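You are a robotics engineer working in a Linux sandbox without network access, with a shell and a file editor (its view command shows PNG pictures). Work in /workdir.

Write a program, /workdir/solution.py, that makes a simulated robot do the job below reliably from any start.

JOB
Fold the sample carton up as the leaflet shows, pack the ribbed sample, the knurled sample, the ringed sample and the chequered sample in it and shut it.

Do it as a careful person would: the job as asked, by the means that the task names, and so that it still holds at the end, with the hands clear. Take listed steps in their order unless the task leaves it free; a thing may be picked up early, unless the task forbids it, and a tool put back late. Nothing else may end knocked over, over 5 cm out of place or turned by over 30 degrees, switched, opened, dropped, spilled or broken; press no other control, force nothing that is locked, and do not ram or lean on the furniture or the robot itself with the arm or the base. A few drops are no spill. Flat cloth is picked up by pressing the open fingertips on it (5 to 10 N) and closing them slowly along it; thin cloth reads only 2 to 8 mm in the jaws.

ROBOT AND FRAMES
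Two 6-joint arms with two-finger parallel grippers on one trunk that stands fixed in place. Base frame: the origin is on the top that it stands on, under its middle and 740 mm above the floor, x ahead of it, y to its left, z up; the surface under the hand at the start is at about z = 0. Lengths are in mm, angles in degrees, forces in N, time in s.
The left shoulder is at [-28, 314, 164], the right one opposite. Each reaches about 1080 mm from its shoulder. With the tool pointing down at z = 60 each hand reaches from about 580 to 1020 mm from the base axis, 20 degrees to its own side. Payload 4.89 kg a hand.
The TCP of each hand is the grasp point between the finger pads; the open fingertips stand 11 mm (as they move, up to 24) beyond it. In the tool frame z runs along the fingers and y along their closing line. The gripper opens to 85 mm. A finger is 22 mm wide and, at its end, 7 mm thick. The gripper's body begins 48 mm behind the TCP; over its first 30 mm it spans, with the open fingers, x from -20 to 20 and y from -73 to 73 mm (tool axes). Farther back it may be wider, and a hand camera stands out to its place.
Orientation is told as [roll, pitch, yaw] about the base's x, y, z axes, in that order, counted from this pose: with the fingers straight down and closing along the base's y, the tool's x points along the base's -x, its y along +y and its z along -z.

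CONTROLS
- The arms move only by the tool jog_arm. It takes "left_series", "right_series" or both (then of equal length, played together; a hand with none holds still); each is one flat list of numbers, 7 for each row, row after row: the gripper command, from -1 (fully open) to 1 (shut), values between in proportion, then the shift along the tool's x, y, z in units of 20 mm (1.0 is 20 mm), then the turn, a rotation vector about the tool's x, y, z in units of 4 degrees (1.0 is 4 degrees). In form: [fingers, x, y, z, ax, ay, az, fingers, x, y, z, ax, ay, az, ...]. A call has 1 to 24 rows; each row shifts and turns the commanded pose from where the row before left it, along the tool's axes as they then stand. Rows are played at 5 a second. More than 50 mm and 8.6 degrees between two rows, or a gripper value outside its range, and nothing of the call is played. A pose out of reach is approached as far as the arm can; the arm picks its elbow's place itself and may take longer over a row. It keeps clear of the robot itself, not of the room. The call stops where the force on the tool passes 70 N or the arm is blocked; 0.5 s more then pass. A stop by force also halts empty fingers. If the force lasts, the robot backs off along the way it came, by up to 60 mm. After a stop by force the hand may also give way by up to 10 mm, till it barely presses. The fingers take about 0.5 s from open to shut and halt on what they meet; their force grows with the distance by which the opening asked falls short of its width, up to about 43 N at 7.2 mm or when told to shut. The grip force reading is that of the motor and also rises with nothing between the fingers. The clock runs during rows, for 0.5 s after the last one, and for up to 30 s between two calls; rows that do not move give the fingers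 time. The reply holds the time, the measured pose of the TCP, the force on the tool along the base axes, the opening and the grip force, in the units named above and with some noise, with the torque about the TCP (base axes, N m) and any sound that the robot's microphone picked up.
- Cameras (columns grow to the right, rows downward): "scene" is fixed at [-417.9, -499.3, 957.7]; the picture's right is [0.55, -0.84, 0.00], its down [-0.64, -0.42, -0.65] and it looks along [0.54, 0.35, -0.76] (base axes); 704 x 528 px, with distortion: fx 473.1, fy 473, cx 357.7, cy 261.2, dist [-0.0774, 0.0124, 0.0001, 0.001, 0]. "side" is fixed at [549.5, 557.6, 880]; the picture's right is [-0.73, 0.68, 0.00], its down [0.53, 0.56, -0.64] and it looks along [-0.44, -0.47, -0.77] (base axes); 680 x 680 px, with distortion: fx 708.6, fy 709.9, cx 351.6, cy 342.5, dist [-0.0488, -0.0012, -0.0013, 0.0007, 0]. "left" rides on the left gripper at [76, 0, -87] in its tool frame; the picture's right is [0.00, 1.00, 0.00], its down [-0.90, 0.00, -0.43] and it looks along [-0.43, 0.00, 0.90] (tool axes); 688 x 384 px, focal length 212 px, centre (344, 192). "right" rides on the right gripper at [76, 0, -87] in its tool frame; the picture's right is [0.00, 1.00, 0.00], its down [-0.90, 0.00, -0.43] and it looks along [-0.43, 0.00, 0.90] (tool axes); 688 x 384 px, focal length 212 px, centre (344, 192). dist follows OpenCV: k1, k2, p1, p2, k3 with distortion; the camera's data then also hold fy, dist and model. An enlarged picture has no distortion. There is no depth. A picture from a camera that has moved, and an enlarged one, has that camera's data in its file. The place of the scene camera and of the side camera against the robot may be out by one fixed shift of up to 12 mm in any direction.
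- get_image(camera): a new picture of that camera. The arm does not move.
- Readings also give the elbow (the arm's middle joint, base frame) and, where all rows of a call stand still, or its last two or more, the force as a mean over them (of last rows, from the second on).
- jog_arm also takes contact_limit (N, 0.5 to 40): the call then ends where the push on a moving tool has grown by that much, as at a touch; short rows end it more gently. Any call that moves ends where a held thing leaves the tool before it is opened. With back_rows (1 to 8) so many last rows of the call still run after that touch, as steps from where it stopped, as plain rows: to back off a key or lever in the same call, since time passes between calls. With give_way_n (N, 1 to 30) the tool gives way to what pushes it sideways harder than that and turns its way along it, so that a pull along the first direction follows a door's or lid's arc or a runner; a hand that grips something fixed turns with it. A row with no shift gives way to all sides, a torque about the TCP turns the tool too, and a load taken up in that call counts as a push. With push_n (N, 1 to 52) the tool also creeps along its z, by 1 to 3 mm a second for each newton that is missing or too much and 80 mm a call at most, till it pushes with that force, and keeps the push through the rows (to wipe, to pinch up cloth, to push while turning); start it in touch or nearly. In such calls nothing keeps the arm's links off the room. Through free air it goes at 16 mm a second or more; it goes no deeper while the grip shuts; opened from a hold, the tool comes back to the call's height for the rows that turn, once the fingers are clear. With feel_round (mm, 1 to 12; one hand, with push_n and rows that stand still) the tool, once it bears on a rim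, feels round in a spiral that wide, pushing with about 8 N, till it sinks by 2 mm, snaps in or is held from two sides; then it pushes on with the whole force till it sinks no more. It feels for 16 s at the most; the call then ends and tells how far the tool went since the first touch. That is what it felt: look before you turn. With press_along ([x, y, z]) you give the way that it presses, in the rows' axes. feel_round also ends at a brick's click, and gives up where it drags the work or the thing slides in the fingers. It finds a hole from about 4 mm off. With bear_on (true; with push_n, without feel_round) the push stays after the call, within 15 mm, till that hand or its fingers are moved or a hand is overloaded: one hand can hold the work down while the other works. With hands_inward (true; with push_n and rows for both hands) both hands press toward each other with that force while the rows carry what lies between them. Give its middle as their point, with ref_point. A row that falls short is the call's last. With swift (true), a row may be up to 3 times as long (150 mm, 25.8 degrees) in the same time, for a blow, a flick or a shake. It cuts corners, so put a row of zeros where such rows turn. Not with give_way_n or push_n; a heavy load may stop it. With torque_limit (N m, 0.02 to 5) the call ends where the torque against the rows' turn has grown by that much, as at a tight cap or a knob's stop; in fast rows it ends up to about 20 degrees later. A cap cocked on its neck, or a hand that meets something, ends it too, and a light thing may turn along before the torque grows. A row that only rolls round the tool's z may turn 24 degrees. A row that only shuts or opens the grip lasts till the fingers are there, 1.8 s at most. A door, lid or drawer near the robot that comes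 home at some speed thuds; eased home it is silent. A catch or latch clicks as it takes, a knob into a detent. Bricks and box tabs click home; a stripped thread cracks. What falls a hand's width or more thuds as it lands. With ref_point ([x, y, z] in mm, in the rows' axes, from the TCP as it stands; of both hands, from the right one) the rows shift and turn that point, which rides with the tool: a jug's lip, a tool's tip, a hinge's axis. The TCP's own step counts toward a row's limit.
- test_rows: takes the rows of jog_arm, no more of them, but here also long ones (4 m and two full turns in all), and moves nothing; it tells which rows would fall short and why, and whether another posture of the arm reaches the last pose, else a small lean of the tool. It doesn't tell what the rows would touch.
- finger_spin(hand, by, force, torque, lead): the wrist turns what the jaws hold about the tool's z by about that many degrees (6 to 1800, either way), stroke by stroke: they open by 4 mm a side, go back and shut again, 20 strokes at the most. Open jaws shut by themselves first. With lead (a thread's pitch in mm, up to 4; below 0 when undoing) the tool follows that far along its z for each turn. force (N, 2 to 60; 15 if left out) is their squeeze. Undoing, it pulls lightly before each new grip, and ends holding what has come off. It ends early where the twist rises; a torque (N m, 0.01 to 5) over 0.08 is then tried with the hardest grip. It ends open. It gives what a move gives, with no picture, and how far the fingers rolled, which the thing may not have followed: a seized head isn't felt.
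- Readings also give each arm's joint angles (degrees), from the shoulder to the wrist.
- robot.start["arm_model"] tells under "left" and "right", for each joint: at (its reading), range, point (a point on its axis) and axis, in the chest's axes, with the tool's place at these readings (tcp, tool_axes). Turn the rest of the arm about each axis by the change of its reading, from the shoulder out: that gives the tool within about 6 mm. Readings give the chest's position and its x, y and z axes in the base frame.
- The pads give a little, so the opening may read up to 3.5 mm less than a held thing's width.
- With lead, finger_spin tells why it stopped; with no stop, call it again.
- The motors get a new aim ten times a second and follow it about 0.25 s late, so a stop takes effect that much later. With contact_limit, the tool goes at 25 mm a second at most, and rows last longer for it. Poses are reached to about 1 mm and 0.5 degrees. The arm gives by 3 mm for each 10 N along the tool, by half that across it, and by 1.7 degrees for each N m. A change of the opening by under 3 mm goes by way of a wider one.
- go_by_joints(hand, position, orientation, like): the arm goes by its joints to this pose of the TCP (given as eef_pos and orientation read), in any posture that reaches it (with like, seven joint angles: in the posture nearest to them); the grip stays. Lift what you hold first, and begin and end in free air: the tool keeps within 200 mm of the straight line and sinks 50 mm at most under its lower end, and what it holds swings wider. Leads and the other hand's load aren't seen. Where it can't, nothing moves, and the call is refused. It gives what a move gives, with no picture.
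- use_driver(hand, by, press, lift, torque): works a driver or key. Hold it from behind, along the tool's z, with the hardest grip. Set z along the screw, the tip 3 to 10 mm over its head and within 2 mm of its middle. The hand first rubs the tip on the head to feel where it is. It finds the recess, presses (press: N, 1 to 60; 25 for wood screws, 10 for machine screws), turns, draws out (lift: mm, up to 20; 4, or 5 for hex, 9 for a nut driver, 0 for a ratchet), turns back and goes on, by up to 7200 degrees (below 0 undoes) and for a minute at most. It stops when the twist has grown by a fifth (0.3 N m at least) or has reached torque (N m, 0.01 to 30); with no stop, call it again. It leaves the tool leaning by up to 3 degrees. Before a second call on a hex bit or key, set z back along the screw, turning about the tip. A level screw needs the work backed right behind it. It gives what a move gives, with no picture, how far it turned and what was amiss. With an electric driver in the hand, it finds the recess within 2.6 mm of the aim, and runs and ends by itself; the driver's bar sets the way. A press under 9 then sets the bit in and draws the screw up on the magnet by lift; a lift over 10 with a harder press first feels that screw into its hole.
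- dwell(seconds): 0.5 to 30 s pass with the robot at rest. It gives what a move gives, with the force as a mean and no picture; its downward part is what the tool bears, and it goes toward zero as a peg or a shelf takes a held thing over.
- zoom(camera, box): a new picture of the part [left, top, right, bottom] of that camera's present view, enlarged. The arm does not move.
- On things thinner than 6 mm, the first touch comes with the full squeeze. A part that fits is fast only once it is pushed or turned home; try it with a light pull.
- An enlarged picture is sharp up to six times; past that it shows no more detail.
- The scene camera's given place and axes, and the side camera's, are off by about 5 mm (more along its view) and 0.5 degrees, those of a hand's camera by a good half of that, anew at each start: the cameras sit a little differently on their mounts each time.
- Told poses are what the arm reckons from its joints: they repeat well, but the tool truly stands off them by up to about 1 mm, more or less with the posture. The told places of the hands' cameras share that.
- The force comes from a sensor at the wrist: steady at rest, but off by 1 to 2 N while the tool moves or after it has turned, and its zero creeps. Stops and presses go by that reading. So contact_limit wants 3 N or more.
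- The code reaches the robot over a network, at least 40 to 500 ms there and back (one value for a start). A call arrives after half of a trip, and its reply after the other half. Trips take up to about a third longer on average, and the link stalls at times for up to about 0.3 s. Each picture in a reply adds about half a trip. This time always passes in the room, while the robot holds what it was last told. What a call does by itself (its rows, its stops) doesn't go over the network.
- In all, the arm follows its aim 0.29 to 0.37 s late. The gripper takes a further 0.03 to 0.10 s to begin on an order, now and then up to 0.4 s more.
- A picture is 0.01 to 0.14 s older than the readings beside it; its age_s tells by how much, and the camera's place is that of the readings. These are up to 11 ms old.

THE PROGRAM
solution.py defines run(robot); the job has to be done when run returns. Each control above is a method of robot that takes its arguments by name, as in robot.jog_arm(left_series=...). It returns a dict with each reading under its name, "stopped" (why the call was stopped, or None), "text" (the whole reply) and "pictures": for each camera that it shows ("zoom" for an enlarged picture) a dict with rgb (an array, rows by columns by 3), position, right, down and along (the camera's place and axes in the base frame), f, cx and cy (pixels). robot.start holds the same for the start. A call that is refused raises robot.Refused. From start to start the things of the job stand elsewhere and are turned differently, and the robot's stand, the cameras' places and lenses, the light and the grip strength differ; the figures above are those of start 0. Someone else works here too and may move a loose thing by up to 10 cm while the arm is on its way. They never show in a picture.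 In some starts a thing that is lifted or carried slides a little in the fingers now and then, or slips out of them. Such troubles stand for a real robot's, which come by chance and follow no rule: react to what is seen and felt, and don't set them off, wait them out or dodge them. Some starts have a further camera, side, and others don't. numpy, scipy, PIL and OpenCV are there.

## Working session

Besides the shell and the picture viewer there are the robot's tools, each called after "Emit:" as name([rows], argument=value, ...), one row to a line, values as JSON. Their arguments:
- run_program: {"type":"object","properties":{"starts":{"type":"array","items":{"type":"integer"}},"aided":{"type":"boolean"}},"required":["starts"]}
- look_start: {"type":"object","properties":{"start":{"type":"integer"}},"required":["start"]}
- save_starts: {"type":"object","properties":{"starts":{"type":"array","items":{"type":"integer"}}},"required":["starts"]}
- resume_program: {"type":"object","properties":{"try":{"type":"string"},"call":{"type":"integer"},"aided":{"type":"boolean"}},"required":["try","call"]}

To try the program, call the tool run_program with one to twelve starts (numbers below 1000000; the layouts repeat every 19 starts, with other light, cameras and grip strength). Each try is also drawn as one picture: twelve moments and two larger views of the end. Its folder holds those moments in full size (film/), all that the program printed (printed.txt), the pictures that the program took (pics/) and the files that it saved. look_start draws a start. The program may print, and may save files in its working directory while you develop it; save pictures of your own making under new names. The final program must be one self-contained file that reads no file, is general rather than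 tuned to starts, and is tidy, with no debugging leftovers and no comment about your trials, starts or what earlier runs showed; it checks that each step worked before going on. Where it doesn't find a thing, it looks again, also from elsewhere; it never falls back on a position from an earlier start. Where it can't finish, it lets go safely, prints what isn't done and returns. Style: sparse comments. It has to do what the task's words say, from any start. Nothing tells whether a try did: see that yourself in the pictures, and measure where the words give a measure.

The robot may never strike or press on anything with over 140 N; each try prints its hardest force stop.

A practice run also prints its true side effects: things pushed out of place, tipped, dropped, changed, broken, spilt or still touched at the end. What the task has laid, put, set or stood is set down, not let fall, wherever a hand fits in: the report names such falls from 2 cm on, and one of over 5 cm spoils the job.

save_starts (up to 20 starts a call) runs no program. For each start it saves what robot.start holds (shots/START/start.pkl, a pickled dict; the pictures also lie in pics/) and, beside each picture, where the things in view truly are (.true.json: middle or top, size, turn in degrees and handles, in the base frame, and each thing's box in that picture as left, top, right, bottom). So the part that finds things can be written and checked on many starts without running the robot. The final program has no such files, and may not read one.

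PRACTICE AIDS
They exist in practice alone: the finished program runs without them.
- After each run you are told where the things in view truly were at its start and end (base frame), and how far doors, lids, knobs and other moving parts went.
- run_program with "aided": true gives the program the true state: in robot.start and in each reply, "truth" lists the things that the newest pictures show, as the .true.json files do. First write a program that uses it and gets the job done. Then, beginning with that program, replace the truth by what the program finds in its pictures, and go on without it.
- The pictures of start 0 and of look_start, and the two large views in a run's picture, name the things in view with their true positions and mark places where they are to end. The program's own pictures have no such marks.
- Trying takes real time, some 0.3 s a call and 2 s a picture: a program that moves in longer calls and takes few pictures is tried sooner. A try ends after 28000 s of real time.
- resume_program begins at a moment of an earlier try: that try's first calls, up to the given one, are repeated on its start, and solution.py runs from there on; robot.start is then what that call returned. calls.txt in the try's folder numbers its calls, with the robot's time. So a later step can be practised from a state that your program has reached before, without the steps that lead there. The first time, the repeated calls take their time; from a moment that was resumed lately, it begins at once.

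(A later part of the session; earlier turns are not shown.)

```bash
cd /workdir && cat lib0.py kin.py core.py model.py
```

```text
import math, re, time
import numpy as np, cv2
from scipy.sparse import csr_matrix
from scipy.sparse.csgraph import dijkstra
from scipy.spatial import cKDTree
from scipy.spatial.transform import Rotation as Rot

R0 = np.diag([-1., 1., -1.])
def rpy2R(o): return Rot.from_euler('xyz', o, degrees=True).as_matrix() @ R0
def R2rpy(R): return Rot.from_matrix(R @ R0).as_euler('xyz', degrees=True)
def rv(axis, deg):
    a = np.asarray(axis, float)
    return Rot.from_rotvec(a / np.linalg.norm(a) * math.radians(deg)).as_matrix()
def V(*a): return np.array(a, float)
np.set_printoptions(precision=1, suppress=True, linewidth=200)

class Bot:
    def __init__(s, robot):
        s.r = robot; s.last = robot.start; s.n = 0
        s.p = {}; s.R = {}; s.g = {}
        for h in ('left', 'right'):
            s.sync(h); s.g[h] = 1 - 2 * s.last[h + '_grip_width'] / 85
    def pose(s, h): return np.array(s.last[h + '_eef_pos']), rpy2R(s.last[h + '_orientation'])
    def sync(s, h): s.p[h], s.R[h] = s.pose(h)
    def rows(s, h, path):
        p, R = s.p[h], s.R[h]; out = []
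        for q, Q, g in path:
            out += [float(np.clip(g,-1,1)), *(R.T @ (q - p) / 20), *(np.degrees(Rot.from_matrix(R.T @ Q).as_rotvec()) / 4)]
            p, R = q, Q
        return [float(x) for x in out]
    def line(s, h, q=None, Q=None, g=None, step=40, ang=8, n=None, frm=None):
        p, R = frm[:2] if frm else (s.p[h], s.R[h])
        q = p if q is None else np.asarray(q, float); Q = R if Q is None else Q
        g = (frm[2] if frm else s.g[h]) if g is None else g
        w = Rot.from_matrix(R.T @ Q).as_rotvec()
        n = n or max(1, math.ceil(np.linalg.norm(q - p) / step), math.ceil(np.degrees(np.linalg.norm(w)) / ang))
        return [(p + (q - p) * k / n, R @ Rot.from_rotvec(w * k / n).as_matrix(), g) for k in range(1, n + 1)]
    def play(s, paths, **kw):
        n = max(len(v) for v in paths.values())
        paths = {h: v + [v[-1]] * (n - len(v)) for h, v in paths.items()}
        for i in range(0, n, 24):
            a = {h + '_series': s.rows(h, v[i:i + 24]) for h, v in paths.items()}
            s.last = s.r.jog_arm(**a, **kw); s.n += 1
            for h, v in paths.items(): s.p[h], s.R[h], s.g[h] = v[min(n, i + 24) - 1]
            if s.last['stopped']:
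                print('STOP', s.last['stopped'])
                for h in paths: s.sync(h)
                return False
        return True
    def go(s, h, q=None, Q=None, g=None, step=40, ang=8, n=None, **kw):
        return s.play({h: s.line(h, q, Q, g, step, ang, n)}, **kw)
    def st(s, h, tag=''):
        L = s.last; p, R = s.pose(h)
        print(tag, h, 't', L['time_s'], 'p', p, 'err', p - s.p[h], 'o', L[h + '_orientation'], 'F', L[h + '_wrist_force'], 'w', L[h + '_grip_width'], 'q', np.array(L[h + '_joint angles']))
    def shot(s, cam, name, box=None):
        r = s.r.zoom(camera=cam, box=box) if box else s.r.get_image(camera=cam)
        s.n += 1
        p = r['pictures']['zoom' if box else cam]
        cv2.imwrite(name + '.png', p['rgb'][:, :, ::-1])
        import pickle; pickle.dump((p, r.get('truth')), open(name + '.pkl', 'wb'))
        return r
def parts(r):
    return {t['name'].replace('sample carton ', ''): t for t in r.get('truth', [])}

def unit(a): a = np.asarray(a, float); return a / np.linalg.norm(a)
def frame(z, x):
    z = unit(z); x = unit(x - z * (z @ x))
    return np.stack([x, np.cross(z, x), z], 1)
def lean(toward, deg, cam):
    """fingers down, wrist leaning toward a level direction; camera on side cam"""
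    t = unit(toward); z = np.array([0, 0, -1.]) * math.cos(math.radians(deg)) - t * math.sin(math.radians(deg))
    return frame(z, np.asarray(cam, float))
def angles(r):
    return ' '.join('%s=%.0f' % (''.join(w[0] for w in k.split()) if k != 'lid' else k, t['now']) for k, t in sorted(parts(r).items()) if 'now' in t)
def carton(r):
    t = parts(r).get('sample carton')
    return (t['centre'], t['yaw'], t['tilt']) if t else None
SIDE = {'left': 1., 'right': -1.}
OTHER = {'left': 'right', 'right': 'left'}
LIMITS = np.array([[-170, 170], [-95, 112], [2, 164], [-66, 273], [-170, 170], [-175, 175]], float)
X, Y, Z = np.eye(3)


def dot(a, b):
    return (a * b).sum(-1)


def arm_ik(h, P, R):
    """Elbow-up joint angles (N, 6), a reach mask and the link points for TCP poses."""
    s = SIDE[h]
    foot = V(60, 420 * s, 164)
    z = R[:, :, 2]
    w = P - z * 242
    r = np.hypot(w[:, 0] - foot[0], w[:, 1] - foot[1])
    a = np.arctan2(w[:, 1] - foot[1], w[:, 0] - foot[0]) + s * np.arcsin(134 / np.maximum(r, 135))
    d = np.stack([np.cos(a), np.sin(a), 0 * a], 1)
    n = np.stack([-d[:, 1], d[:, 0], 0 * a], 1)
    a5 = np.cross(z, n)
    a5 /= np.maximum(np.linalg.norm(a5, axis=1), 1e-6)[:, None]
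    w1 = w - a5 * 100
    x, y = dot(w1 - foot, d), w1[:, 2] - foot[2]
    c = (x * x + y * y - 425 ** 2 - 392 ** 2) / (2 * 425 * 392)
    ok = (r > 136) & (abs(c) < 1)
    c = np.clip(c, -1, 1)
    q3 = np.arccos(c)
    q2 = np.arctan2(x, y) - np.arctan2(392 * np.sin(q3), 425 + 392 * c)
    q4 = q2 + q3 + np.pi / 2 - np.arctan2(dot(a5, d), a5[:, 2])
    q5 = np.arccos(np.clip(-s * dot(z, n), -1, 1))
    q6 = -s * np.arctan2(dot(R[:, :, 1], a5), -dot(R[:, :, 0], a5))
    q = np.degrees(np.stack([-s * a, q2, q3, q4, q5, q6], 1))
    q[:, 0] = (q[:, 0] + 180) % 360 - 180
    q[:, 3] = (q[:, 3] + 76) % 360 - 76
    elbow = foot + 425 * (d * np.sin(q2)[:, None] + Z * np.cos(q2)[:, None])
    return q, ok, (foot + 0 * w, -s * n, elbow, w1, w, a5)


def arm_fk(h, q):
    s = SIDE[h]
    q1, q2, q3, q4, q5, q6 = np.radians(q).T[:, :, None]
    d = X * np.cos(q1) - Y * s * np.sin(q1)
    m = s * np.cross(d, Z)
    along = lambda a: d * np.sin(a) + Z * np.cos(a)
    a5 = along(q2 + q3 + np.pi / 2 - q4)
    z = m * np.cos(q5) + along(q2 + q3 + np.pi - q4) * np.sin(q5)
    x = -a5 * np.cos(q6) + s * np.cross(z, a5) * np.sin(q6)
    P = V(60, 420 * s, 164) + 425 * along(q2) + 392 * along(q2 + q3) + 134 * m + 100 * a5 + 242 * z
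    return P, np.stack([x, np.cross(z, x), z], 2)


def tip_z(w):
    return np.interp(w, [0, 20, 42, 65, 85], [24, 23.6, 21.7, 17.3, 11])


def hand_balls(w):
    t, f, B = tip_z(w), w / 85, []
    for s in (-1, 1):
        B += [[0, s * (w / 2 + 2), t - 10, 11], [0, s * (w / 2 + 2), t - 26, 12], [0, s * (w / 2 + 17), t - 50, 17],
              [0, s * (39 + 27 * f), -45 - 18 * f, 15], [0, s * (53 + 11 * f), -64 - 21 * f, 14]]
    B += [[0, 0, -62, 20], [0, 22, -82, 22], [0, -22, -82, 22], [0, 0, -120, 39], [0, 0, -150, 39],
          [-43, 0, -103, 23], [78, 0, -102, 22], [52, 0, -117, 14]]
    return np.array(B, float)


def chain(a, b, r, n):
    t = np.linspace(0, 1, n)[:, None]
    c = a[..., None, :] + (b - a)[..., None, :] * t
    return np.concatenate([c, np.full(c.shape[:-1] + (1,), r)], -1).astype(np.float32)


class Arm:
    """An arm at N poses, as rows of balls (x, y, z, radius)."""

    def __init__(self, h, P, R, w=0.):
        P, R = np.reshape(P, (-1, 3)), np.reshape(R, (-1, 3, 3))
        self.q, self.ok, (foot, m, e, w1, wc, a5) = arm_ik(h, P, R)
        z = R[:, :, 2]
        H = np.stack([hand_balls(x) for x in w]) if np.ndim(w) else hand_balls(w)[None]
        c = H[..., :3] @ R.transpose(0, 2, 1) + P[:, None]
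        self.hand = np.concatenate([c, H[..., 3:] + 0 * c[..., :1]], -1).astype(np.float32)
        cat = lambda *a: np.concatenate(a, 1)
        self.root = cat(chain(foot - Z * 130, foot + Z * 15, 68, 4), chain(foot + m * 50, foot + m * 150, 62, 3),
                        chain(foot + m * 138, e + m * 138, 54, 9)[:, 1:])
        self.fore = cat(chain(e + m * 150, e, 60, 3), chain(e + m * 7, w1 - m * 127, 43, 10)[:, 1:])
        self.wrist = cat(chain(w1 - m * 140, w1, 43, 4), chain(w1 + a5 * 45, wc, 43, 2), chain(wc - z * 20, wc + z * 65, 41, 3))
        self.end = cat(self.wrist, self.hand)
        self.all = cat(self.root, self.fore, self.end)

    def room(self):
        """Millimetres to spare from the arm's own limits, its own links and the mast."""
        joints = np.minimum(self.q - LIMITS[:, 0], LIMITS[:, 1] - self.q).min(1)
        bent = np.minimum(self.q[:, 4], 180 - self.q[:, 4]) - 15
        r = np.min([4 * joints, 4 * bent, gap(self.end, self.root) - 31, gap(self.hand, self.fore) - 25,
                    gap(self.all[:, 7:], MAST), (self.end[:, :9, 2] - self.end[:, :9, 3]).min(1) - 10], 0)
        return np.where(self.ok, r, -200)


def gap(A, B):
    a, b = A[..., :3], np.swapaxes(B[..., :3], -1, -2)
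    d2 = (a * a).sum(-1)[..., None] + (b * b).sum(-2)[..., None, :] - 2 * (a @ b)
    return (np.sqrt(np.maximum(d2, 0)) - A[..., 3:] - B[..., None, :, 3]).min((-1, -2))


MAST = np.vstack([chain(V(0, 0, 20), V(0, 0, 70), 47, 2), chain(V(-90, 0, 108), V(50, 0, 108), 32, 6),
                  chain(V(0, 0, 120), V(-120, 0, 640), 25, 16)])


def block_gap(B, block):
    """Distance of balls to a block (x, y, yaw, half length, half depth, height, run of its sloping front)."""
    x, y, yaw, hl, hd, top, run = block
    c, s = math.cos(math.radians(yaw)), math.sin(math.radians(yaw))
    dx, dy = B[..., 0] - x, B[..., 1] - y
    a, b, z = dx * c + dy * s, dy * c - dx * s, B[..., 2]
    out = np.maximum(abs(b) - hd, z - top)
    out = np.maximum(out, (z * run - (b + hd) * top) / math.hypot(top, run))
    side = abs(a) - hl
    d = np.where((out > 0) & (side > 0), np.hypot(out, side), np.maximum(out, side))
    return (d - B[..., 3]).min(-1)


def cs(a):
    return math.cos(math.radians(a)), math.sin(math.radians(a))


def level(a):
    return V(*cs(a), 0)


def tool(cam, toward=X, tilt=0.):
    """Fingers down with the camera on the side cam, then the wrist leant toward a level direction."""
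    return rv(np.cross(Z, toward), tilt) @ frame(-Z, cam)


def tip_corner(R, way, w=0.):
    """From the middle of the fingertips to their corner that leads along way."""
    return sum(R[:, i] * half * np.clip(200 * (R[:, i] @ way), -1, 1) for i, half in ((0, 11), (1, 6.5 + w / 2)))


class Path:
    """Fingertip places, tool axes and openings."""

    def __init__(self, steps):
        self.tip, self.R, self.w = (np.array(x, float) for x in zip(*steps))

    def __len__(self):
        return len(self.w)

    def __iter__(self):
        return zip(self.tip, self.R, self.w)

    def __getitem__(self, i):
        return Path([(self.tip[k], self.R[k], self.w[k]) for k in np.atleast_1d(np.arange(len(self))[i])])

    def __add__(self, other):
        return Path([*self, *other])

    def shifted(self, d):
        return Path(zip(self.tip + d, self.R, self.w))

    def placed(self, at):
        T = rv(Z, at[2])
        return Path(zip(self.tip @ T.T + V(at[0], at[1], 0), T @ self.R, self.w))

    @property
    def tcp(self):
        return self.tip - self.R[:, :, 2] * tip_z(self.w)[:, None]

    def arm(self, h):
        return Arm(h, self.tcp, self.R, self.w)

    def dense(self, step=45., turn=8.):
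        out = [next(iter(self))]
        for (p, R, w), (q, Q, v) in zip(self, list(self)[1:]):
            r = Rot.from_matrix(R.T @ Q).as_rotvec()
            far = np.linalg.norm(q - Q[:, 2] * tip_z(v) - p + R[:, 2] * tip_z(w))
            n = max(1, math.ceil(far / step), math.ceil(np.degrees(np.linalg.norm(r)) / turn))
            out += [(p + (q - p) * k / n, R @ Rot.from_rotvec(r * k / n).as_matrix(), w + (v - w) * k / n)
                    for k in range(1, n + 1)]
        return Path(out)


def pose(tip, R, w=0.):
    return Path([(tip, R, w)])


class Failed(Exception):
    pass


class Hands:
    def __init__(self, robot):
        self.robot, self.last = robot, robot.start
        self.at, self.slips = {}, 0
        for h in SIDE:
            self.at[h] = self.read(h, self.last[h + '_grip_width'])

    def read(self, h, w=None):
        w = self.at[h].w[0] if w is None else w
        R = rpy2R(self.last[h + '_orientation'])
        return pose(V(*self.last[h + '_eef_pos']) + R[:, 2] * tip_z(w), R, w)

    def force(self, h):
        return V(*self.last[h + '_wrist_force'])

    def rows(self, path):
        P, R, out = path.tcp, path.R, []
        for k in range(1, len(path)):
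            out += [np.clip(1 - 2 * path.w[k] / 85, -1, 1), *(R[k - 1].T @ (P[k] - P[k - 1]) / 20),
                    *(Rot.from_matrix(R[k - 1].T @ R[k]).as_rotvec(degrees=True) / 4)]
        return [float(x) for x in out]

    def play(self, paths, step=45., carrying=False, **options):
        """Runs the paths; False if the robot stopped on the way."""
        while True:
            paths = {h: (self.at[h] + p).dense(step) for h, p in paths.items()}
            n = max(map(len, paths.values()))
            paths = {h: p[np.minimum(np.arange(n), len(p) - 1)] for h, p in paths.items()}
            done = min(n - 1, 24)
            self.last = self.robot.jog_arm(**{h + '_series': self.rows(p[:25]) for h, p in paths.items()}, **options)
            stop = self.last['stopped']
            for h, p in paths.items():
                self.at[h] = p[done]
            if stop:
                row = re.search(r'row (\d+)', stop)
                done = int(row[1]) if row else done
            if stop or 'push_n' in options:
                self.at.update({h: self.read(h, p.w[done]) for h, p in paths.items()})
            if stop and (carrying or 'left the tool' not in stop):
                if 'contact_limit' not in options: print('STOP', stop[:150])
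                return False
            if stop:
                print('  slip-stop', done)
                self.slips += 1
                if self.slips > 200:
                    raise Failed(stop)
                done -= 1
            elif done == n - 1:
                return True
            paths = {h: p[done + 1:] for h, p in paths.items()}

    def move(self, h, path, **options):
        return self.play({h: path}, **options)

    def must(self, paths, **options):
        if not self.play(paths, **options):
            raise Failed(self.last['stopped'])

    def still(self, h, n=2, **options):
        return self.move(h, self.at[h][[0] * n], **options)

    def down(self, h):
        return [float(x) for x in self.at[h].R[0].T @ -Z]


def mirrored(half):
    return half + [(-u, v) for u, v in half[::-1]]


def blank():
    """Each panel of the flat blank: parent, a point on its crease, the way out from there, outline."""
    P = {'base': (None, None, None, mirrored([(81.5, -86.5), (81.5, 86.5)])),
         'front': ('base', (0, 86.5), Y, mirrored([(83, 86.5), (83, 138)])),
         'top': ('front', (0, 138), Y, mirrored([(79, 138), (79, 145.5)])),
         'inner': ('top', (0, 145.5), Y, mirrored([(78, 145.5), (76, 192.7)])),
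         'back': ('base', (0, -86.5), -Y, mirrored([(83, -137.5), (83, -86.5)])),
         'lid': ('back', (0, -137.5), -Y, mirrored([(76.5, -300.5), (76.5, -137.5)])),
         'flap': ('lid', (0, -300.5), -Y, mirrored([(60, -344), (71, -300.5)]))}
    for s in (1, -1):
        P['side', s] = 'base', (81.5 * s, 0), X * s, [(u * s, v) for u, v in ((81.5, -83), (131.5, -83), (131.5, 83), (81.5, 83))]
        P['wing', s] = 'lid', (76.5 * s, 0), X * s, [
            (u * s, v) for u, v in ((76.5, -293), (119.5, -276), (119.5, -189), (100, -160), (76.5, -142))]
        for t in (1, -1):
            P['ear', s, t] = ('side', s), (0, 83 * t), Y * t, [
                (u * s, v * t) for u, v in ((84, 83), (130.5, 83), (130.5, 121), (120.5, 141), (84, 141))]
    return P


PANELS = blank()


class Shape:
    """The carton in its own frame with its creases at the given angles."""

    def __init__(self, folds):
        self.folds, self.T, self.raised = folds, {}, []
        rim = []
        for name, (parent, crease, out, outline) in PANELS.items():
            R, t = np.eye(3), 0 * Z
            if parent:
                c, Q = V(*crease, 1.5), rv(np.cross(out, Z), folds.get(name, 0))
                R, t = self.T[parent]
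                R, t = R @ Q, R @ (c - Q @ c) + t
            self.T[name] = R, t
            corners = self.points(name, outline)
            if corners[:, 2].max() > 4:
                self.raised.append(name)
            for a, b in zip(corners, np.roll(corners, 1, 0)):
                rim += list(np.linspace(a, b, 1 + int(np.linalg.norm(a - b) / 25), endpoint=False))
        self.rim = np.array(rim)

    def points(self, name, uv, z=1.5):
        R, t = self.T[name]
        return np.c_[uv, np.full(len(uv), z)] @ R.T + t

    def but(self, changes):
        return Shape({**self.folds, **changes})

    def gap(self, balls):
        """Distance of rows of balls to the raised panels."""
        d = np.full(len(balls), 99.)
        for name in self.raised:
            (R, t), uv = self.T[name], np.array(PANELS[name][3])
            p = (balls[..., :3] - t) @ R
            off = p - np.clip(p, [*uv.min(0), 0], [*uv.max(0), 3])
            d = np.minimum(d, (np.linalg.norm(off, axis=-1) - balls[..., 3]).min(-1))
        return d


def to_base(at, p):
    return p @ rv(Z, at[2]).T + V(at[0], at[1], 0)


def to_carton(at, p):
    q = np.array(p, float)
    q[..., :3] = (q[..., :3] - V(at[0], at[1], 0)) @ rv(Z, at[2])
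    return q
```

```bash
cd /workdir && cat ops.py act.py
```

```text
def pry_path(hinge, out, depth, R, over=0., top=52):
    """A shut finger bears on a flat panel's edge, takes it up by friction and lets it go."""
    arc = [(a, depth - over) for a in (0, 1, 3, 7, 12, *range(17, top, 7), top, top)] + [(top, depth + 8), (30, depth + 16)]
    back = -tip_corner(R, -out - Z)
    return Path((hinge + (out * cs(a)[0] + Z * cs(a)[1]) * r + (out * cs(a)[1] - Z * cs(a)[0]) * 1.3 + back, R, 0.)
                for a, r in arc)


def fold_path(hinge, out, depth, R, top):
    """The finger gets under the raised edge and pushes the panel over to the angle top."""
    reach = depth - 12
    points = [out * (depth + 8) + Z * 2]
    for a in (18, 26, 34, 43, 53, 65, 78):
        points.append(out * (depth * cs(a)[0] + 1.5 * cs(a)[1]) + Z * np.clip(depth * cs(a)[1] - 13, 2, reach))
    for a in np.linspace(90, top, 8):
        points.append((out * cs(a)[0] + Z * cs(a)[1]) * reach + (out * cs(a)[1] - Z * cs(a)[0]) * 1.5)
    return Path((hinge + p - tip_corner(R, -out - Z), R, 0.) for p in points)


def ear_path(s, t, cam, lean):
    """The nearly shut fingers take an ear like a fork and turn it round its hinge."""
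    def step(a, w=4.5, z=27., aside=0.):
        d = Y * t * cs(a)[0] - X * s * cs(a)[1]
        tilt = lean @ d
        return V(s * (81.5 + aside), t * 83, z) + d * (50 - .35 * tilt), tool(d * cam, d, tilt), w
    return Path([step(-5, 44, 62, 4), step(-5, 44, 27, 4), step(-4, 20, 27, 2), step(0)] +
                [step(a) for a in [*np.linspace(0, 156, 21), *[156] * 8, *np.linspace(156, 94, 9)]] +
                [step(90, 30), step(90, 30), step(90, 30, 65)])


def roll_path(u, R):
    """A finger stands the raised front flap up, creases its top and rolls it in; the two fingers then close on it."""
    low = -tip_corner(R, -Z)[2]
    up = [(208, 2), (199, 5), (194, 12), (188, 22), (178, 34), (162, 43), (143, 48), (124, 58), (106, 64), (89, 66)]
    crease = [(83, 62), (81, 57), (81, 52), (81, 47), (81, 45), (81, 45), (81, 45), (80, 58), (70, 60)]
    down = [(72, 58, 25), (79, 53, 48), (80, 44, 50), (81, 36, 50), (82, 28, 48), (83, 20, 46), (83, 14, 44), (83, 12, 30), (83, 12, 18), (83, 12, 6)]
    return Path((V(u, v, z + low), R, w) for v, z, w in [(*p, 0) for p in up + crease] + down)


BASE_SPOTS = [(u, v) for u in (-45, 0, 45) for v in (-62, -30, 0, 30, 62)]
LID_SPOTS = [(u, v) for u in (-40, 0, 40) for v in (-160, -200, -240, -275)]


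def flat_spots(shape):
    front = [(u, v) for u in (-50, 0, 50) for v in (115, 172)]
    return BASE_SPOTS + LID_SPOTS + ([] if 'inner' in shape.raised else front)


def panel_task(shape, name, depth, top, along, spots):
    _, crease, out, _ = PANELS[name]
    edge, ways = abs(np.cross(Z, out)), []
    for x in along:
        hinge = V(*crease, 1.5) + edge * x
        near = [s for s in spots if abs(V(*s, 0) @ edge - x) <= 75]
        for cam in (1, -1):
            for tilt in (0, 15, -15, 30, -30):
                R = tool(out * cam, edge, tilt)
                path = pry_path(hinge, out, depth, R)[0].shifted(out * 8 + Z * 4) + fold_path(hinge, out, depth, R, top)
                ways.append(dict(cost=abs(tilt), path=path, spots=near, args=(hinge, out, depth, R), top=top))
    return Task(name, ways, [shape] + [shape.but({name: a}) for a in (12, 50, 90, 120, top)])


def ear_task(shape, s, t):
    name = 'ear', s, t
    leans = [V(x, y, 0) for x in (0, 15, 30, -15) for y in (0, 15, -15, 30, -30)]
    ways = [dict(cost=np.linalg.norm(lean), path=ear_path(s, t, cam, lean), spots=flat_spots(shape))
            for cam in (1, -1) for lean in leans]
    return Task(name, ways, [shape] + [shape.but({name: a, ('side', s): 88}) for a in (45, 90, 125, 156)])


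def wall_task(shape):
    ways = [dict(cost=abs(tilt), path=wall_path(u, cam, tilt)[0].shifted(Y * 8 + Z * 4) + wall_path(u, cam, tilt), spots=[s for s in BASE_SPOTS if -40 < s[1] <= 0], args=(u, cam, tilt))
            for u in (0, 42, -42) for cam in (1, -1) for tilt in (0, 15, 30, 40, -15)]
    return Task('front', ways, [shape] + [shape.but({'front': f, 'top': b, 'inner': b}) for f, b in ((10, 5), (45, 20), (90, 45))])


PARK = {h: pose(V(400, 540 * s, 310), tool(-X)) for h, s in SIDE.items()}
SWERVES = [0 * Z] + [level(a) * d + Z * z for d, z in ((45, 0), (100, 0), (90, 140)) for a in range(0, 360, 45)]


class Cell(Hands):
    blocks = []
    holder = None
    place = None
    shape = None

    def free(self, A):
        return np.min([A.room(), A.hand[:, 0, 0] + 45] + [block_gap(A.all, b) for b in self.blocks], 0)

    def room(self, h, path, other=None, carton=True):
        A = path.arm(h)
        r = [self.free(A)]
        if other is not None:
            r.append(gap(A.all, other.arm(OTHER[h]).all))
        if carton and self.place is not None:
            r.append(self.shape.gap(to_carton(self.place, A.end)) + 6)
        return np.min(r, 0)

    def route(self, h, a, b, swerve):
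        high = min(85, max(a.tip[0, 2], b.tip[0, 2]) + 85)
        a1, b1 = (p.shifted(Z * max(0, high - p.tip[0, 2])) for p in (a, b))
        q = (a1 + b1).arm(h).q
        n = 2 + int(abs(q[1] - q[0]).max() / 7) + 3 * swerve.any()
        P, R = arm_fk(h, np.linspace(q[0], q[1], n))
        w = np.linspace(a.w[0], b.w[0], n)
        tip = P + R[:, :, 2] * tip_z(w)[:, None] + np.sin(np.linspace(0, np.pi, n))[:, None] * swerve
        tip[:, 2] = np.maximum(tip[:, 2], high)
        near = b.shifted(Z * min(8, b1.tip[0, 2] - b.tip[0, 2]))
        return (a + a1 + Path(zip(tip, R, w))[1:] + near + b).dense()

    def best_route(self, h, a, b, other, carton=True):
        best = None
        for swerve in SWERVES:
            path = self.route(h, a, b, swerve)
            r = self.room(h, path, other, carton)
            gone = np.r_[0, np.cumsum(np.linalg.norm(np.diff(path.tip, axis=0), axis=1))]
            grace = np.maximum(12 - r[0] - gone / 12, (12 - r[-1] - (gone[-1] - gone) / 12) * (r[-1] > 0))
            score = (r + np.maximum(grace, 0)).min()
            if best is None or score > best[0]:
                best = score, path
            if score >= 10 or r[-1] < 0:
                break
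        return best

    def arrange(self, goals):
        """Brings the hands to their goals, together if that is clear, else in turn, else by way of their rest."""
        options = []
        if len(goals) == 2:
            routes = {h: self.best_route(h, self.at[h], g, None) for h, g in goals.items()}
            n = max(len(p) for _, p in routes.values())
            paths = {h: p[np.minimum(np.arange(n), len(p) - 1)] for h, (_, p) in routes.items()}
            A, B = (p.arm(h).all for h, p in paths.items())
            apart = gap(A, B)
            lagged = min(gap(A[1:], B[:-1]).min(), gap(A[:-1], B[1:]).min()) - 10
            options.append((min(lagged + max(0, 22 - min(apart[0], apart[-1])), *(s for s, _ in routes.values())), [paths]))
        moves, known = list(goals.items()), {}
        rests = [[], ['left'], ['right'], ['left', 'right'], ['right', 'left']]
        orders = [[(h, PARK[h]) for h in rest] + moves[::k] for rest in rests if self.holder not in rest for k in (1, -1)]
        for order in orders:
            if options and options[-1][0] >= 8:
                break
            at, steps, score = dict(self.at), [], 99
            for h, g in order:
                key = id(at[h]), id(g), id(at[OTHER[h]])
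                s, path = known[key] = known.get(key) or self.best_route(h, at[h], g, at[OTHER[h]])
                at[h], score = g, min(score, s)
                steps.append({h: path})
            options.append((score, steps))
        score, steps = max(options, key=lambda o: o[0])
        if score < 5: print('ROOM', score)
        if score < -5:
            raise Failed('no clear way for the arms')
        for paths in steps:
            self.must({h: p[1:] + p[-1] for h, p in paths.items()})
            for h in paths:
                self.at[h] = self.read(h)

    def release(self):
        if self.holder:
            self.must({self.holder: self.at[self.holder].shifted(Z * 30)})
            self.at[self.holder] = self.read(self.holder)
        self.holder = None

    def hold(self, h, force):
        self.still(h, 8, push_n=force, bear_on=True, press_along=self.down(h))
        self.holder = h

    def rise(self, h, z=85):
        self.must({h: self.at[h].shifted(Z * max(0, z - self.at[h].tip[0, 2]))})

    def bear(self, h, start, out, push):
        """From over the table, bears on a panel's edge near start; tells where the edge is."""
        near = start.shifted(out * 8)
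        idle, dz = self.force(h), 0.
        for _ in range(4):
            dz -= 1.8
            self.move(h, near.shifted(Z * dz)[[0, 0]])
            f = (self.force(h) - idle)[2]
            if f > 2:
                break
        dz += f / 3.5 + .2
        self.move(h, near.shifted(Z * dz))
        hit = not self.move(h, start.shifted(Z * dz - out * 6), step=2, contact_limit=3)
        felt = 0.
        for _ in range(4):
            self.move(h, self.at[h].shifted(out * (felt - push) / 3.8)[[0, 0]])
            felt = (self.force(h) - idle) @ out
            if felt > .8 * push:
                break
        print('  bear dz %.1f' % dz, hit, 'felt %.1f is' % felt, self.read(h).tip[0] - start.tip[0])
        return self.at[h].tip[0] - start.tip[0] + out * felt / 4, felt / 4
```

```bash
cd /workdir && cat plan.py dbg.py e.py
```

```text
POSTS = ((0, 0, 47, 4, 75), (0, 0, 80, 70, 150), (-25, 0, 55, 150, 400), (60, 420, 78, 4, 400), (60, -420, 78, 4, 400))
HOLDS = [(tool(level(cam), level(way), tilt), tilt) for tilt in (0, 15, 30) for way in range(0, 360 if tilt else 1, 45)
         for cam in range(0, 360, 90)]


class Holds:
    """The ways a shut finger can press on the given spots without meeting a raised panel."""

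    def __init__(self, spots, shapes):
        holds = [(V(*s, 3) - Z * tip_corner(R, -Z)[2], R, 0., k, tilt) for k, s in enumerate(spots) for R, tilt in HOLDS]
        hands = Path(x[:3] for x in holds).arm('left').hand
        free = np.min([s.gap(hands) for s in shapes], 0) > 4
        holds = [x for x, ok in zip(holds, free) if ok]
        self.spots, self.poses, self.balls = spots, Path(x[:3] for x in holds), hands[free]
        self.spot, self.tilt = np.array([x[3:] for x in holds]).T


class Task:
    """One fold: the paths that would do it, the spots that hold the carton meanwhile, the shapes it goes through."""

    def __init__(self, name, ways, shapes):
        self.name, self.shapes = name, shapes
        self.ways = sorted(ways, key=lambda w: w['cost'])
        for w in self.ways:
            path = w['path'].dense(60, 25)
            w['keys'] = path[np.unique(np.linspace(0, len(path) - 1, 12).astype(int))]
        self.keys = Path(x for w in self.ways for x in w['keys'])
        self.cuts = np.cumsum([0] + [len(w['keys']) for w in self.ways])
        self.holds = Holds(sorted({s for w in self.ways for s in w['spots']}), shapes)

    def partners(self, way):
        """The holds that suit a way and keep clear of its hand."""
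        if 'partners' not in way:
            i = np.flatnonzero(np.isin(self.holds.spot, [self.holds.spots.index(s) for s in way['spots']]))
            for hand in way['keys'].arm('left').hand:
                i = i[gap(self.holds.balls[i], hand) > 3]
            way['partners'] = i
        return way['partners']


def pinches(shape):
    """The ways the open fingers can straddle a raised wall to take the carton along."""
    walls = [(X * s * 82.5, Y) for s in (1, -1) if shape.folds.get(('side', s), 0) > 70]
    walls += [(Y * 83, X)] * (shape.folds.get('inner', 0) > 80)
    return Path((p + along * d + Z * 22, tool(along * cam, along, tilt), 34.)
                for p, along in walls for d in (0, 32, -32) for cam in (1, -1) for tilt in (0, 15, -15, 30, -30))


class Planner(Cell):
    def carton_room(self, shape, at):
        """How far the carton, at each of these places, keeps off the things and posts around it."""
        at = np.reshape(at, (-1, 3))
        xy = (shape.rim[:, 0] + 1j * shape.rim[:, 1]) * np.exp(1j * np.radians(at[:, 2:])) + at[:, :1] + 1j * at[:, 1:2]
        z = shape.rim[:, 2]
        balls = np.stack([xy.real, xy.imag, z + 0 * xy.real, 0 * xy.real], -1).astype(np.float32)
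        d = [block_gap(balls, b) for b in self.blocks] + [at[:, 0] - 5, 450 - xy.imag.max(1)]
        d += [abs(xy[:, (z > low) & (z < high)] - x - 1j * y).min(1, initial=999) - r for x, y, r, low, high in POSTS]
        return np.min(d, 0)

    def slides(self, a, b):
        n = 2 + int(max(np.hypot(*(b - a)[:2]) / 10, abs(b - a)[2] / 2))
        room = self.carton_room(self.shape, np.linspace(a, b, n))
        return room.min() >= min(7, room[0] - .5)

    def places(self):
        """The places that the carton can be slid to, nearest first, and the place before each on its way."""
        turns = np.arange(-20, 21) * 7.5 * bool(self.shape.raised)
        steps = np.stack(np.meshgrid(np.arange(-17, 18) * 20, np.arange(-19, 20) * 20, np.unique(turns)), -1).reshape(-1, 3)
        far = np.linalg.norm(steps * (1, 1, 2.5), axis=1)
        grid = self.place + steps[far.argsort()]
        keep = ((grid > (10, -40, -110)) & (grid < (340, 340, 60))).all(1)
        keep[0] = True
        grid, far = grid[keep], np.sort(far)[keep]
        room = self.carton_room(self.shape, grid)
        grid = grid[room >= np.minimum(9, room[0] - .5 + far / 12)]
        a, b = cKDTree(grid / (20, 20, 7.5)).query_pairs(1.8, output_type='ndarray').T
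        cost = np.linalg.norm((grid[a] - grid[b]) * (1, 1, 1.5), axis=1)
        far, before = dijkstra(csr_matrix((cost, (a, b)), (len(grid),) * 2), False, 0, True)
        order = far.argsort()[:np.isfinite(far).sum()]
        return grid, order[np.rint((grid[order, 2] - self.place[2]) / 7.5) % 2 == 0], before

    def effort(self, h, holds, q):
        cost = abs(q - self.at[h].arm(h).q).max(1) / 4 + holds.tilt / 3
        return cost - 25 * (self.holder == h) * self.stays(h, holds.poses.placed(self.place))

    def stays(self, h, poses):
        return (np.linalg.norm(poses.tip - self.at[h].tip, axis=1) < 9) & (abs(poses.R - self.at[h].R).max((1, 2)) < .08)

    def fit(self, task, at, need, cross):
        """The cheapest pair of way and hold with that much room, at one place of the carton."""
        found = []
        for W, H in (('left', 'right'), ('right', 'left')):
            A = task.keys.placed(at).arm(W)
            room = np.minimum.reduceat(self.free(A), task.cuts[:-1])
            B = None
            for k in np.flatnonzero(room >= need):
                way, rows = task.ways[k], slice(task.cuts[k], task.cuts[k + 1])
                if abs(np.diff(A.q[rows], axis=0)).max() > 120:
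                    continue
                if B is None:
                    B = task.holds.poses.placed(at).arm(H)
                    held, cost = self.free(B), self.effort(H, task.holds, B.q)
                i = task.partners(way)
                crossed = (B.hand[:, -4, 1] - A.hand[rows, -4, 1].mean()) * SIDE[W]
                i = i[(held[i] >= need) & (crossed[i] < cross)]
                r = np.minimum(held[i], room[k])
                for balls in A.all[rows]:
                    r = np.minimum(r, gap(B.all[i], balls))
                    i, r = i[r >= need], r[r >= need]
                if len(i):
                    c = cost[i] + way['cost'] - 1.5 * np.minimum(r, 25) + abs(A.q[rows][0] - self.at[W].arm(W).q).max() / 8
                    c += np.clip(crossed[i] + 60, 0, 250) / 3
                    j = c.argmin()
                    found.append((c[j], task, W, way, task.holds.poses[i[j]], r[j]))
                    if sum(f[2] == W for f in found) >= 4:
                        break
        for f in sorted(found, key=lambda f: f[0])[:3]:
            if self.reachable({f[2]: f[3]['path'][0].placed(at), OTHER[f[2]]: f[4].placed(at)}):
                return f

    def reachable(self, goals):
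        return any(all(self.best_route(h, PARK[h], goals[h], other, False)[0] > 6 for h, other in ((a, PARK[b]), (b, goals[a])))
                   for a, b in (('left', 'right'), ('right', 'left')))

    def plan(self, tasks):
        """The nearest place of the carton at which one of the tasks can be done, and the way there."""
        tried = self.place[None], [0], None
        for need, cross, most in ((8, 60, 1), (14, 40, 260), (8, 60, 600), (4, 140, 600), (1, 500, 2000)):
            grid, order, before = tried = tried if most == 1 or tried[2] is not None else self.places()
            room = [np.min([self.carton_room(s, grid[order]) for s in t.shapes], 0) for t in tasks]
            fits = np.array(room) > np.where(np.array(order) > 0, 10, 3)
            for k in np.flatnonzero(fits.any(0))[:most]:
                found = [f for f in (self.fit(t, grid[order[k]], need, cross) for t, ok in zip(tasks, fits[:, k]) if ok) if f]
                if found:
                    way = [order[k]]
                    while way[0]:
                        way.insert(0, before[way[0]])
                    return min(found, key=lambda f: f[0])[1:], grid[way]
        raise Failed('the arms cannot get at the %s' % (tasks[0].name,))

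    def straighten(self, way):
        """The same way of the carton in few legs and even steps."""
        out, i = [way[0]], 0
        while i < len(way) - 1:
            j = max(j for j in range(i + 1, len(way)) if j == i + 1 or self.slides(way[i], way[j]))
            n = 1 + int(max(np.hypot(*(way[j] - way[i])[:2]) / 14, abs(way[j] - way[i])[2] / 3))
            out += list(np.linspace(way[i], way[j], n + 1)[1:])
            i = j
        return out

    def grip_for(self, way):
        """The hand and grip that take the carton farthest along its way, and how far."""
        grips = pinches(self.shape) if self.shape.raised else Holds(BASE_SPOTS, [self.shape]).poses
        found = []
        for h in SIDE:
            arms = [grips.placed(at).arm(h) for at in way]
            parked = PARK[OTHER[h]].arm(OTHER[h]).all
            room = np.array([np.minimum(self.free(A), gap(A.all, parked)) for A in arms])
            smooth = abs(np.diff([A.q for A in [arms[0]] + arms], axis=0)).max(2) < 40
            good = np.cumprod((room > 6) & smooth, 0)
            cost = -99 * good.sum(0) - np.minimum(np.where(good, room, 99).min(0), 25) - 60 * grips.R[:, 2, 2] ** 2
            cost += abs(arms[0].q - self.at[h].arm(h).q).max(1) / 10
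            if not self.shape.raised:
                cost += np.linalg.norm(grips.tip[:, :2], axis=1) / 2
            found += [(cost[i], h, grips[i], good[:, i].sum()) for i in cost.argsort()[:6]]
        for _, h, grip, n in sorted(found, key=lambda f: f[0]):
            if n > 1 and self.best_route(h, PARK[h], grip.placed(self.place), PARK[OTHER[h]], False)[0] > 4:
                return h, grip, n
        raise Failed('no hand can move the carton')

    def carry(self, way):
        """Slides the carton over the table: by a wall if one stands, else under a pressing finger."""
        way = self.straighten(way)
        h, grip, n = self.grip_for(way)
        self.release()
        above = grip.shifted(Z * (50 if self.shape.raised else 12))
        self.arrange({h: above.placed(self.place), OTHER[h]: PARK[OTHER[h]]})
        idle = self.force(h)[2]
        if self.shape.raised:
            thick = 10.5 if abs(grip.tip[0, 1] - 83) < 1 else 3
            held = pose(grip.tip[0], grip.R[0], thick - 3)
            self.must({h: (grip + held[[0, 0, 0]]).placed(self.place)}, step=20)
            print('  pinched', self.last[h + '_grip_width'])
        else:
            grip, held = grip.shifted(Z * 3), grip.shifted(-Z * 6)
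            self.must({h: (grip + held[[0, 0, 0]]).placed(self.place)})
        self.must({h: Path(x for at in [*way[:n], way[n - 1]] for x in held.placed(at))})
        print('  slid', self.force(h))
        self.place = way[n - 1]
        self.must({h: (grip[[0, 0]] + above).placed(self.place)})
        self.at[h] = self.read(h)

    def prepare(self, tasks):
        """Places the carton, holds it down and brings the other hand to the start of one of the tasks."""
        for _ in range(8):
            (task, W, way, hold, room), route = self.plan(tasks)
            print('plan', task.name, W, route[-1], 'cost %.0f room %.0f' % (way['cost'], room), len(route), 't %.0f' % self.last['time_s'])
            if len(route) == 1:
                break
            self.carry(route)
            self.locate()
        H, hold = OTHER[W], hold.placed(self.place)
        goals = {W: way['path'][0].placed(self.place)}
        if not (self.holder == H and self.stays(H, hold)[0]):
            self.release()
            goals[H] = hold.shifted(Z * 1.5)
        self.arrange(goals)
        if H in goals:
            self.hold(H, 40)
        return task, W, way

    def fold_panel(self, task, W, way):
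        out, args = PANELS[task.name][2], way['args']
        d, over = self.bear(W, pry_path(*args).placed(self.place)[0], rv(Z, self.place[2]) @ out, 17)
        fold = fold_path(*args, way['top']).placed(self.place).shifted(d)
        self.move(W, pry_path(*args, over).placed(self.place).shifted(d) + fold[0]); show(self, W, '  pried', KEY[task.name])
        self.move(W, fold[1:] + fold[[-1] * 2]); self.last = self.robot.dwell(seconds=9); show(self, W, '  over', KEY[task.name])
        self.move(W, fold[[-3, -5, -7, -8, -9]] + fold[-9].shifted(rv(Z, self.place[2]) @ out * 6 + Z * 50))
def pl(r):
    c,yaw,_=carton(r); return (c[0],c[1],yaw%360-180)
def show(b,h,tag,keys=None):
    a=angles(b.last)
    if keys: a=' '.join(x for x in a.split() if x.split('=')[0] in keys.split())
    t=b.last['text']; snd=b.last.get('heard','')
    print(tag,'t%.0f'%b.last['time_s'],'F',b.force(h),'w',b.last[h+'_grip_width'],carton(b.last),a,snd)
def shot(robot,cam,name,box=None):
    r = robot.zoom(camera=cam, box=box) if box else robot.get_image(camera=cam)
    cv2.imwrite(name + '.png', r['pictures']['zoom' if box else cam]['rgb'][:, :, ::-1]); return r
B6=[(453,102,-86,210,96.5,270,146),(310,-293,160,158,45,25,False)]
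DRY=False
KEY={'flap':'lf','front':'fw wt iw lfe rfe ls rs'}
for s,c in ((1,'l'),(-1,'r')):
    KEY['side',s]=c+'s'; KEY['wing',s]=c+'lw'; KEY['ear',s,1]=c+'s '+c+'fe'; KEY['ear',s,-1]=c+'s '+c+'be'
def locate(self):
    if DRY: return
    r=self.last
    for cam in ('left','right','side','scene'):
        if carton(r): break
        r=self.robot.get_image(camera=cam)
    p=V(*pl(r)); print('  located',p,'off',p-self.place); self.place=p
Planner.locate=locate
LAYS=[((20.0, 165.0, -15.0), [(410.0, 188.0, -100.0, 210.0, 96.5, 270.0, 146.0), (199.1, -230.9, -154.9, 158.0, 45.0, 25.0, 0.0)]), ((167.0, 182.0, -30.0), [(478.0, 69.0, -104.0, 210.0, 96.5, 270.0, 146.0), (289.3, -255.1, -168.1, 158.0, 45.0, 25.0, 0.0)]), ((72.0, 180.0, -24.0), [(449.0, 85.0, -80.0, 210.0, 96.5, 270.0, 146.0), (287.6, -299.3, 29.4, 158.0, 45.0, 25.0, 0.0)]), ((35.0, 168.0, 4.0), [(425.0, 103.0, -81.0, 210.0, 96.5, 270.0, 146.0), (133.3, -263.7, 170.4, 158.0, 45.0, 25.0, 0.0)]), ((41.0, 228.0, 17.0), [(454.0, 117.0, -88.0, 210.0, 96.5, 270.0, 146.0), (213.1, -295.5, -77.3, 158.0, 45.0, 25.0, 0.0)]), ((175.0, 230.0, -6.0), [(480.0, 76.0, -91.0, 210.0, 96.5, 270.0, 146.0), (166.0, -232.5, 148.5, 158.0, 45.0, 25.0, 0.0)]), ((210.0, 164.0, -1.0), [(453.0, 102.0, -86.0, 210.0, 96.5, 270.0, 146.0), (309.6, -293.2, 159.5, 158.0, 45.0, 25.0, 0.0)]), ((47.0, 225.0, -29.0), [(385.0, 34.0, -100.0, 210.0, 96.5, 270.0, 146.0), (130.7, -290.5, -8.8, 158.0, 45.0, 25.0, 0.0)]), ((89.0, 235.0, 25.0), [(400.0, 143.0, -83.0, 210.0, 96.5, 270.0, 146.0), (253.0, -264.9, 61.2, 158.0, 45.0, 25.0, 0.0)]), ((83.0, 182.0, -22.0), [(461.0, 125.0, -90.0, 210.0, 96.5, 270.0, 146.0), (298.6, -253.9, -164.5, 158.0, 45.0, 25.0, 0.0)]), ((80.0, 219.0, -2.0), [(443.0, 68.0, -72.0, 210.0, 96.5, 270.0, 146.0), (159.5, -274.2, 3.3, 158.0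, 45.0, 25.0, 0.0)]), ((110.0, 233.0, -13.0), [(443.0, 93.0, -88.0, 210.0, 96.5, 270.0, 146.0), (290.3, -269.0, -28.8, 158.0, 45.0, 25.0, 0.0)]), ((72.0, 182.0, -12.0), [(492.0, 83.0, -75.0, 210.0, 96.5, 270.0, 146.0), (282.5, -291.5, 168.9, 158.0, 45.0, 25.0, 0.0)]), ((37.0, 165.0, -8.0), [(390.0, 105.0, -97.0, 210.0, 96.5, 270.0, 146.0), (206.3, -242.9, -26.3, 158.0, 45.0, 25.0, 0.0)]), ((15.0, 216.0, -7.0), [(437.0, 119.0, -100.0, 210.0, 96.5, 270.0, 146.0), (152.0, -231.7, -171.7, 158.0, 45.0, 25.0, 0.0)]), ((171.0, 216.0, 12.0), [(426.0, 121.0, -77.0, 210.0, 96.5, 270.0, 146.0), (230.2, -247.8, -3.5, 158.0, 45.0, 25.0, 0.0)]), ((102.0, 204.0, 11.0), [(453.0, 14.0, -99.0, 210.0, 96.5, 270.0, 146.0), (116.5, -241.1, -177.5, 158.0, 45.0, 25.0, 0.0)]), ((66.0, 236.0, 34.0), [(465.0, 109.0, -91.0, 210.0, 96.5, 270.0, 146.0), (291.6, -219.8, -160.2, 158.0, 45.0, 25.0, 0.0)]), ((29.0, 201.0, 11.0), [(450.0, 109.0, -78.0, 210.0, 96.5, 270.0, 146.0), (150.3, -244.8, 164.5, 158.0, 45.0, 25.0, 0.0)])]
BOX={'front':90,'top':90,'inner':90,**{('side',s):90 for s in (1,-1)},**{('ear',s,t):87 for s in (1,-1) for t in (1,-1)}}
def begin(robot,lay=None):
    b=Planner(robot); b.shape=Shape({}); b.place=V(*pl(robot.start))
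    b.blocks=(LAYS[lay] if lay is not None else min(LAYS,key=lambda l:np.abs(V(*l[0])-b.place).sum()))[1]
    if lay is None: b.must({h: b.at[h].shifted(Z*max(0,345-b.at[h].tip[0,2])) for h in SIDE})
    return b
def lid_task(shape,name):
    return panel_task(shape,name,43,172,(0,30,-30),LID_SPOTS) if name=='flap' else panel_task(shape,name,43,162,(-232,-208,-256),LID_SPOTS)
def run(robot):
    b=Planner(robot); b.blocks=LAYS[1][1]; b.place=V(212,112,-40); b.shape=Shape(BOX)
    todo=[('wing',1),('wing',-1),'flap']
    while todo:
        task,W,way=b.prepare([lid_task(b.shape,k) for k in todo])
        b.fold_panel(task,W,way); b.shape=b.shape.but({task.name:100}); todo.remove(task.name); show(b,W,'  done',KEY[task.name]); b.locate()
    b.release()
```

Emit:
resume_program(try="036_start1", call=123, aided=true)

```text
start 1: the program ran to its end; ended at 422 s after 51 calls; force stops 0; side effects: none; picture: runs/038_start1/film.png
truly, at the start (base frame, mm): sample carton middle [167.0, 182.0, 2.0], turned 150.0 degrees; ribbed sample middle [179.0, -278.0, 16.0], turned -75.0 degrees; sample carton inside top [166.0, 180.0, 3.0], turned 150.0 degrees; knurled sample middle [254.0, -263.0, 16.0], turned -80.0 degrees; ringed sample middle [328.0, -247.0, 16.0], turned -76.0 degrees; chequered sample middle [402.0, -231.0, 16.0], turned -80.0 degrees; sample carton leaflet middle [478.0, 69.0, 133.0], turned -104.0 degrees; sample carton left front ear middle [316.0, 227.0, 2.0], turned to -0.0 degrees (shut 90.0, open 0.0); sample carton left side middle [260.0, 129.0, 2.0], turned to -0.0 degrees (shut 90.0, open 0.0)
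truly, at the end (base frame, mm): sample carton middle [214.0, 109.0, 2.0], turned 171.0 degrees; ribbed sample middle [179.0, -278.0, 16.0], turned -75.0 degrees; sample carton inside top [214.0, 108.0, 3.0], turned 171.0 degrees; ringed sample middle [328.0, -247.0, 16.0], turned -76.0 degrees; chequered sample middle [402.0, -231.0, 16.0], turned -80.0 degrees; sample carton left lid wing middle [253.0, -123.0, 21.0], turned to 94.7 degrees (shut 90.0, open 0.0); sample carton lid middle [179.0, -107.0, 2.0], turned to 0.1 degrees (shut 90.0, open 0.0); sample carton back wall middle [196.0, -1.0, 2.0], turned to -0.2 degrees (shut 90.0, open 0.0); sample carton right lid wing middle [104.0, -98.0, 21.0], turned to 95.3 degrees (shut 90.0, open 0.0); sample carton left back ear middle [253.0, 15.0, 27.0], turned to 82.9 degrees (shut 90.0, open 0.0); sample carton lid flap middle [166.0, -183.0, 22.0], turned to 102.2 degrees (shut 90.0, open 0.0); sample carton right back ear middle [147.0, 33.0, 28.0], turned to 83.2 degrees (shut 90.0, open 0.0); sample board middle [289.0, -255.0, 4.0], turned -78.0 degrees; sample carton left side middle [295.0, 96.0, 27.0], turned to 90.0 degrees (shut 90.0, open 0.0); sample carton right side middle [134.0, 123.0, 27.0], turned to 89.2 degrees (shut 90.0, open 0.0); sample carton inner wall middle [227.0, 188.0, 27.0], turned to 89.4 degrees (shut 90.0, open 0.0)
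truly, parts that move: sample carton left front ear turns from 90 (shut) to 0 (open) degrees: -0 at the start, -0 to 89.6 on the way, 89.6 at the end; sample carton left side turns from 90 (shut) to 0 (open) degrees: -0 at the start, -0 to 90.1 on the way, 90 at the end; sample carton right front ear turns from 90 (shut) to 0 (open) degrees: 89.6 at the start, 89.6 to 89.6 on the way, 89.6 at the end; sample carton inner wall turns from 90 (shut) to 0 (open) degrees: 106.3 at the start, 89 to 106.3 on the way, 89.4 at the end; sample carton front wall turns from 90 (shut) to 0 (open) degrees: 89.7 at the start, 89.4 to 89.7 on the way, 89.4 at the end; sample carton wall top turns from 90 (shut) to 0 (open) degrees: 72.5 at the start, 72.5 to 91.3 on the way, 89.9 at the end; sample carton right side turns from 90 (shut) to 0 (open) degrees: 88.5 at the start, 88.5 to 89.3 on the way, 89.2 at the end; sample carton right back ear turns from 90 (shut) to 0 (open) degrees: 83.3 at the start, 83.2 to 83.3 on the way, 83.2 at the end
plan ('wing', 1) right [212. 112. -40.] cost 0 room 28 1 t 280
  bear dz 0.3 True felt 16.1 is [ 2.1 -0.8  0. ]
  pried t298 F [0.1 0.1 0. ] w 0.0 ([212.0, 111.0, 2.0], 140.0, 0) llw=20 
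  over t312 F [ 1.6 -0.2  3.1] w 0.0 ([212.0, 111.0, 2.0], 140.0, 0) llw=159 
  done t314 F [ 0.  -0.6 -0.5] w 0.0 ([212.0, 111.0, 2.0], 140.0, 0) llw=95 
  located [212. 111. -40.] off [ 0. -1.  0.]
plan flap right [212.  91. -40.] cost 15 room 18 2 t 314
  pinched 2.8
  slid [-0.1  1.2  4. ]
  located [213.  91. -40.] off [1. 0. 0.]
plan flap right [213.  91. -40.] cost 15 room 26 1 t 328
  bear dz -0.9 True felt 15.3 is [-0.2  0.1 -0.8]
  pried t347 F [-0.5 -0.1  0.1] w 0.0 ([214.0, 91.0, 2.0], 140.0, 0) lf=21 
  over t360 F [ 0.2 -0.9  2.2] w 0.0 ([214.0, 90.0, 2.0], 140.0, 0) lf=171 
  done t362 F [-0.4 -0.2 -1.2] w 0.0 ([214.0, 90.0, 2.0], 140.0, 0) lf=102 
  located [214.  90. -40.] off [ 1. -1.  0.]
plan ('wing', -1) right [214. 110. -10.] cost 0 room 20 5 t 362
  pinched 2.8
  slid [-0.8 -0.2 -0.4]
  located [214. 110. -10.] off [0. 0. 0.]
plan ('wing', -1) right [214. 110. -10.] cost 0 room 20 1 t 384
  bear dz -0.6 True felt 15.7 is [ 2.6 -1.  -0.3]
  pried t405 F [ 0.2 -0.1 -0.4] w 0.0 ([215.0, 109.0, 2.0], 171.0, 0) rlw=20 
  over t419 F [-0.8 -0.3  3.5] w 0.0 ([215.0, 109.0, 2.0], 171.0, 0) rlw=160 
  done t421 F [ 0.2 -0.2 -0.5] w 0.0 ([215.0, 109.0, 2.0], 171.0, 0) rlw=95 
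  located [215. 109.  -9.] off [ 1. -1.  1.]
```

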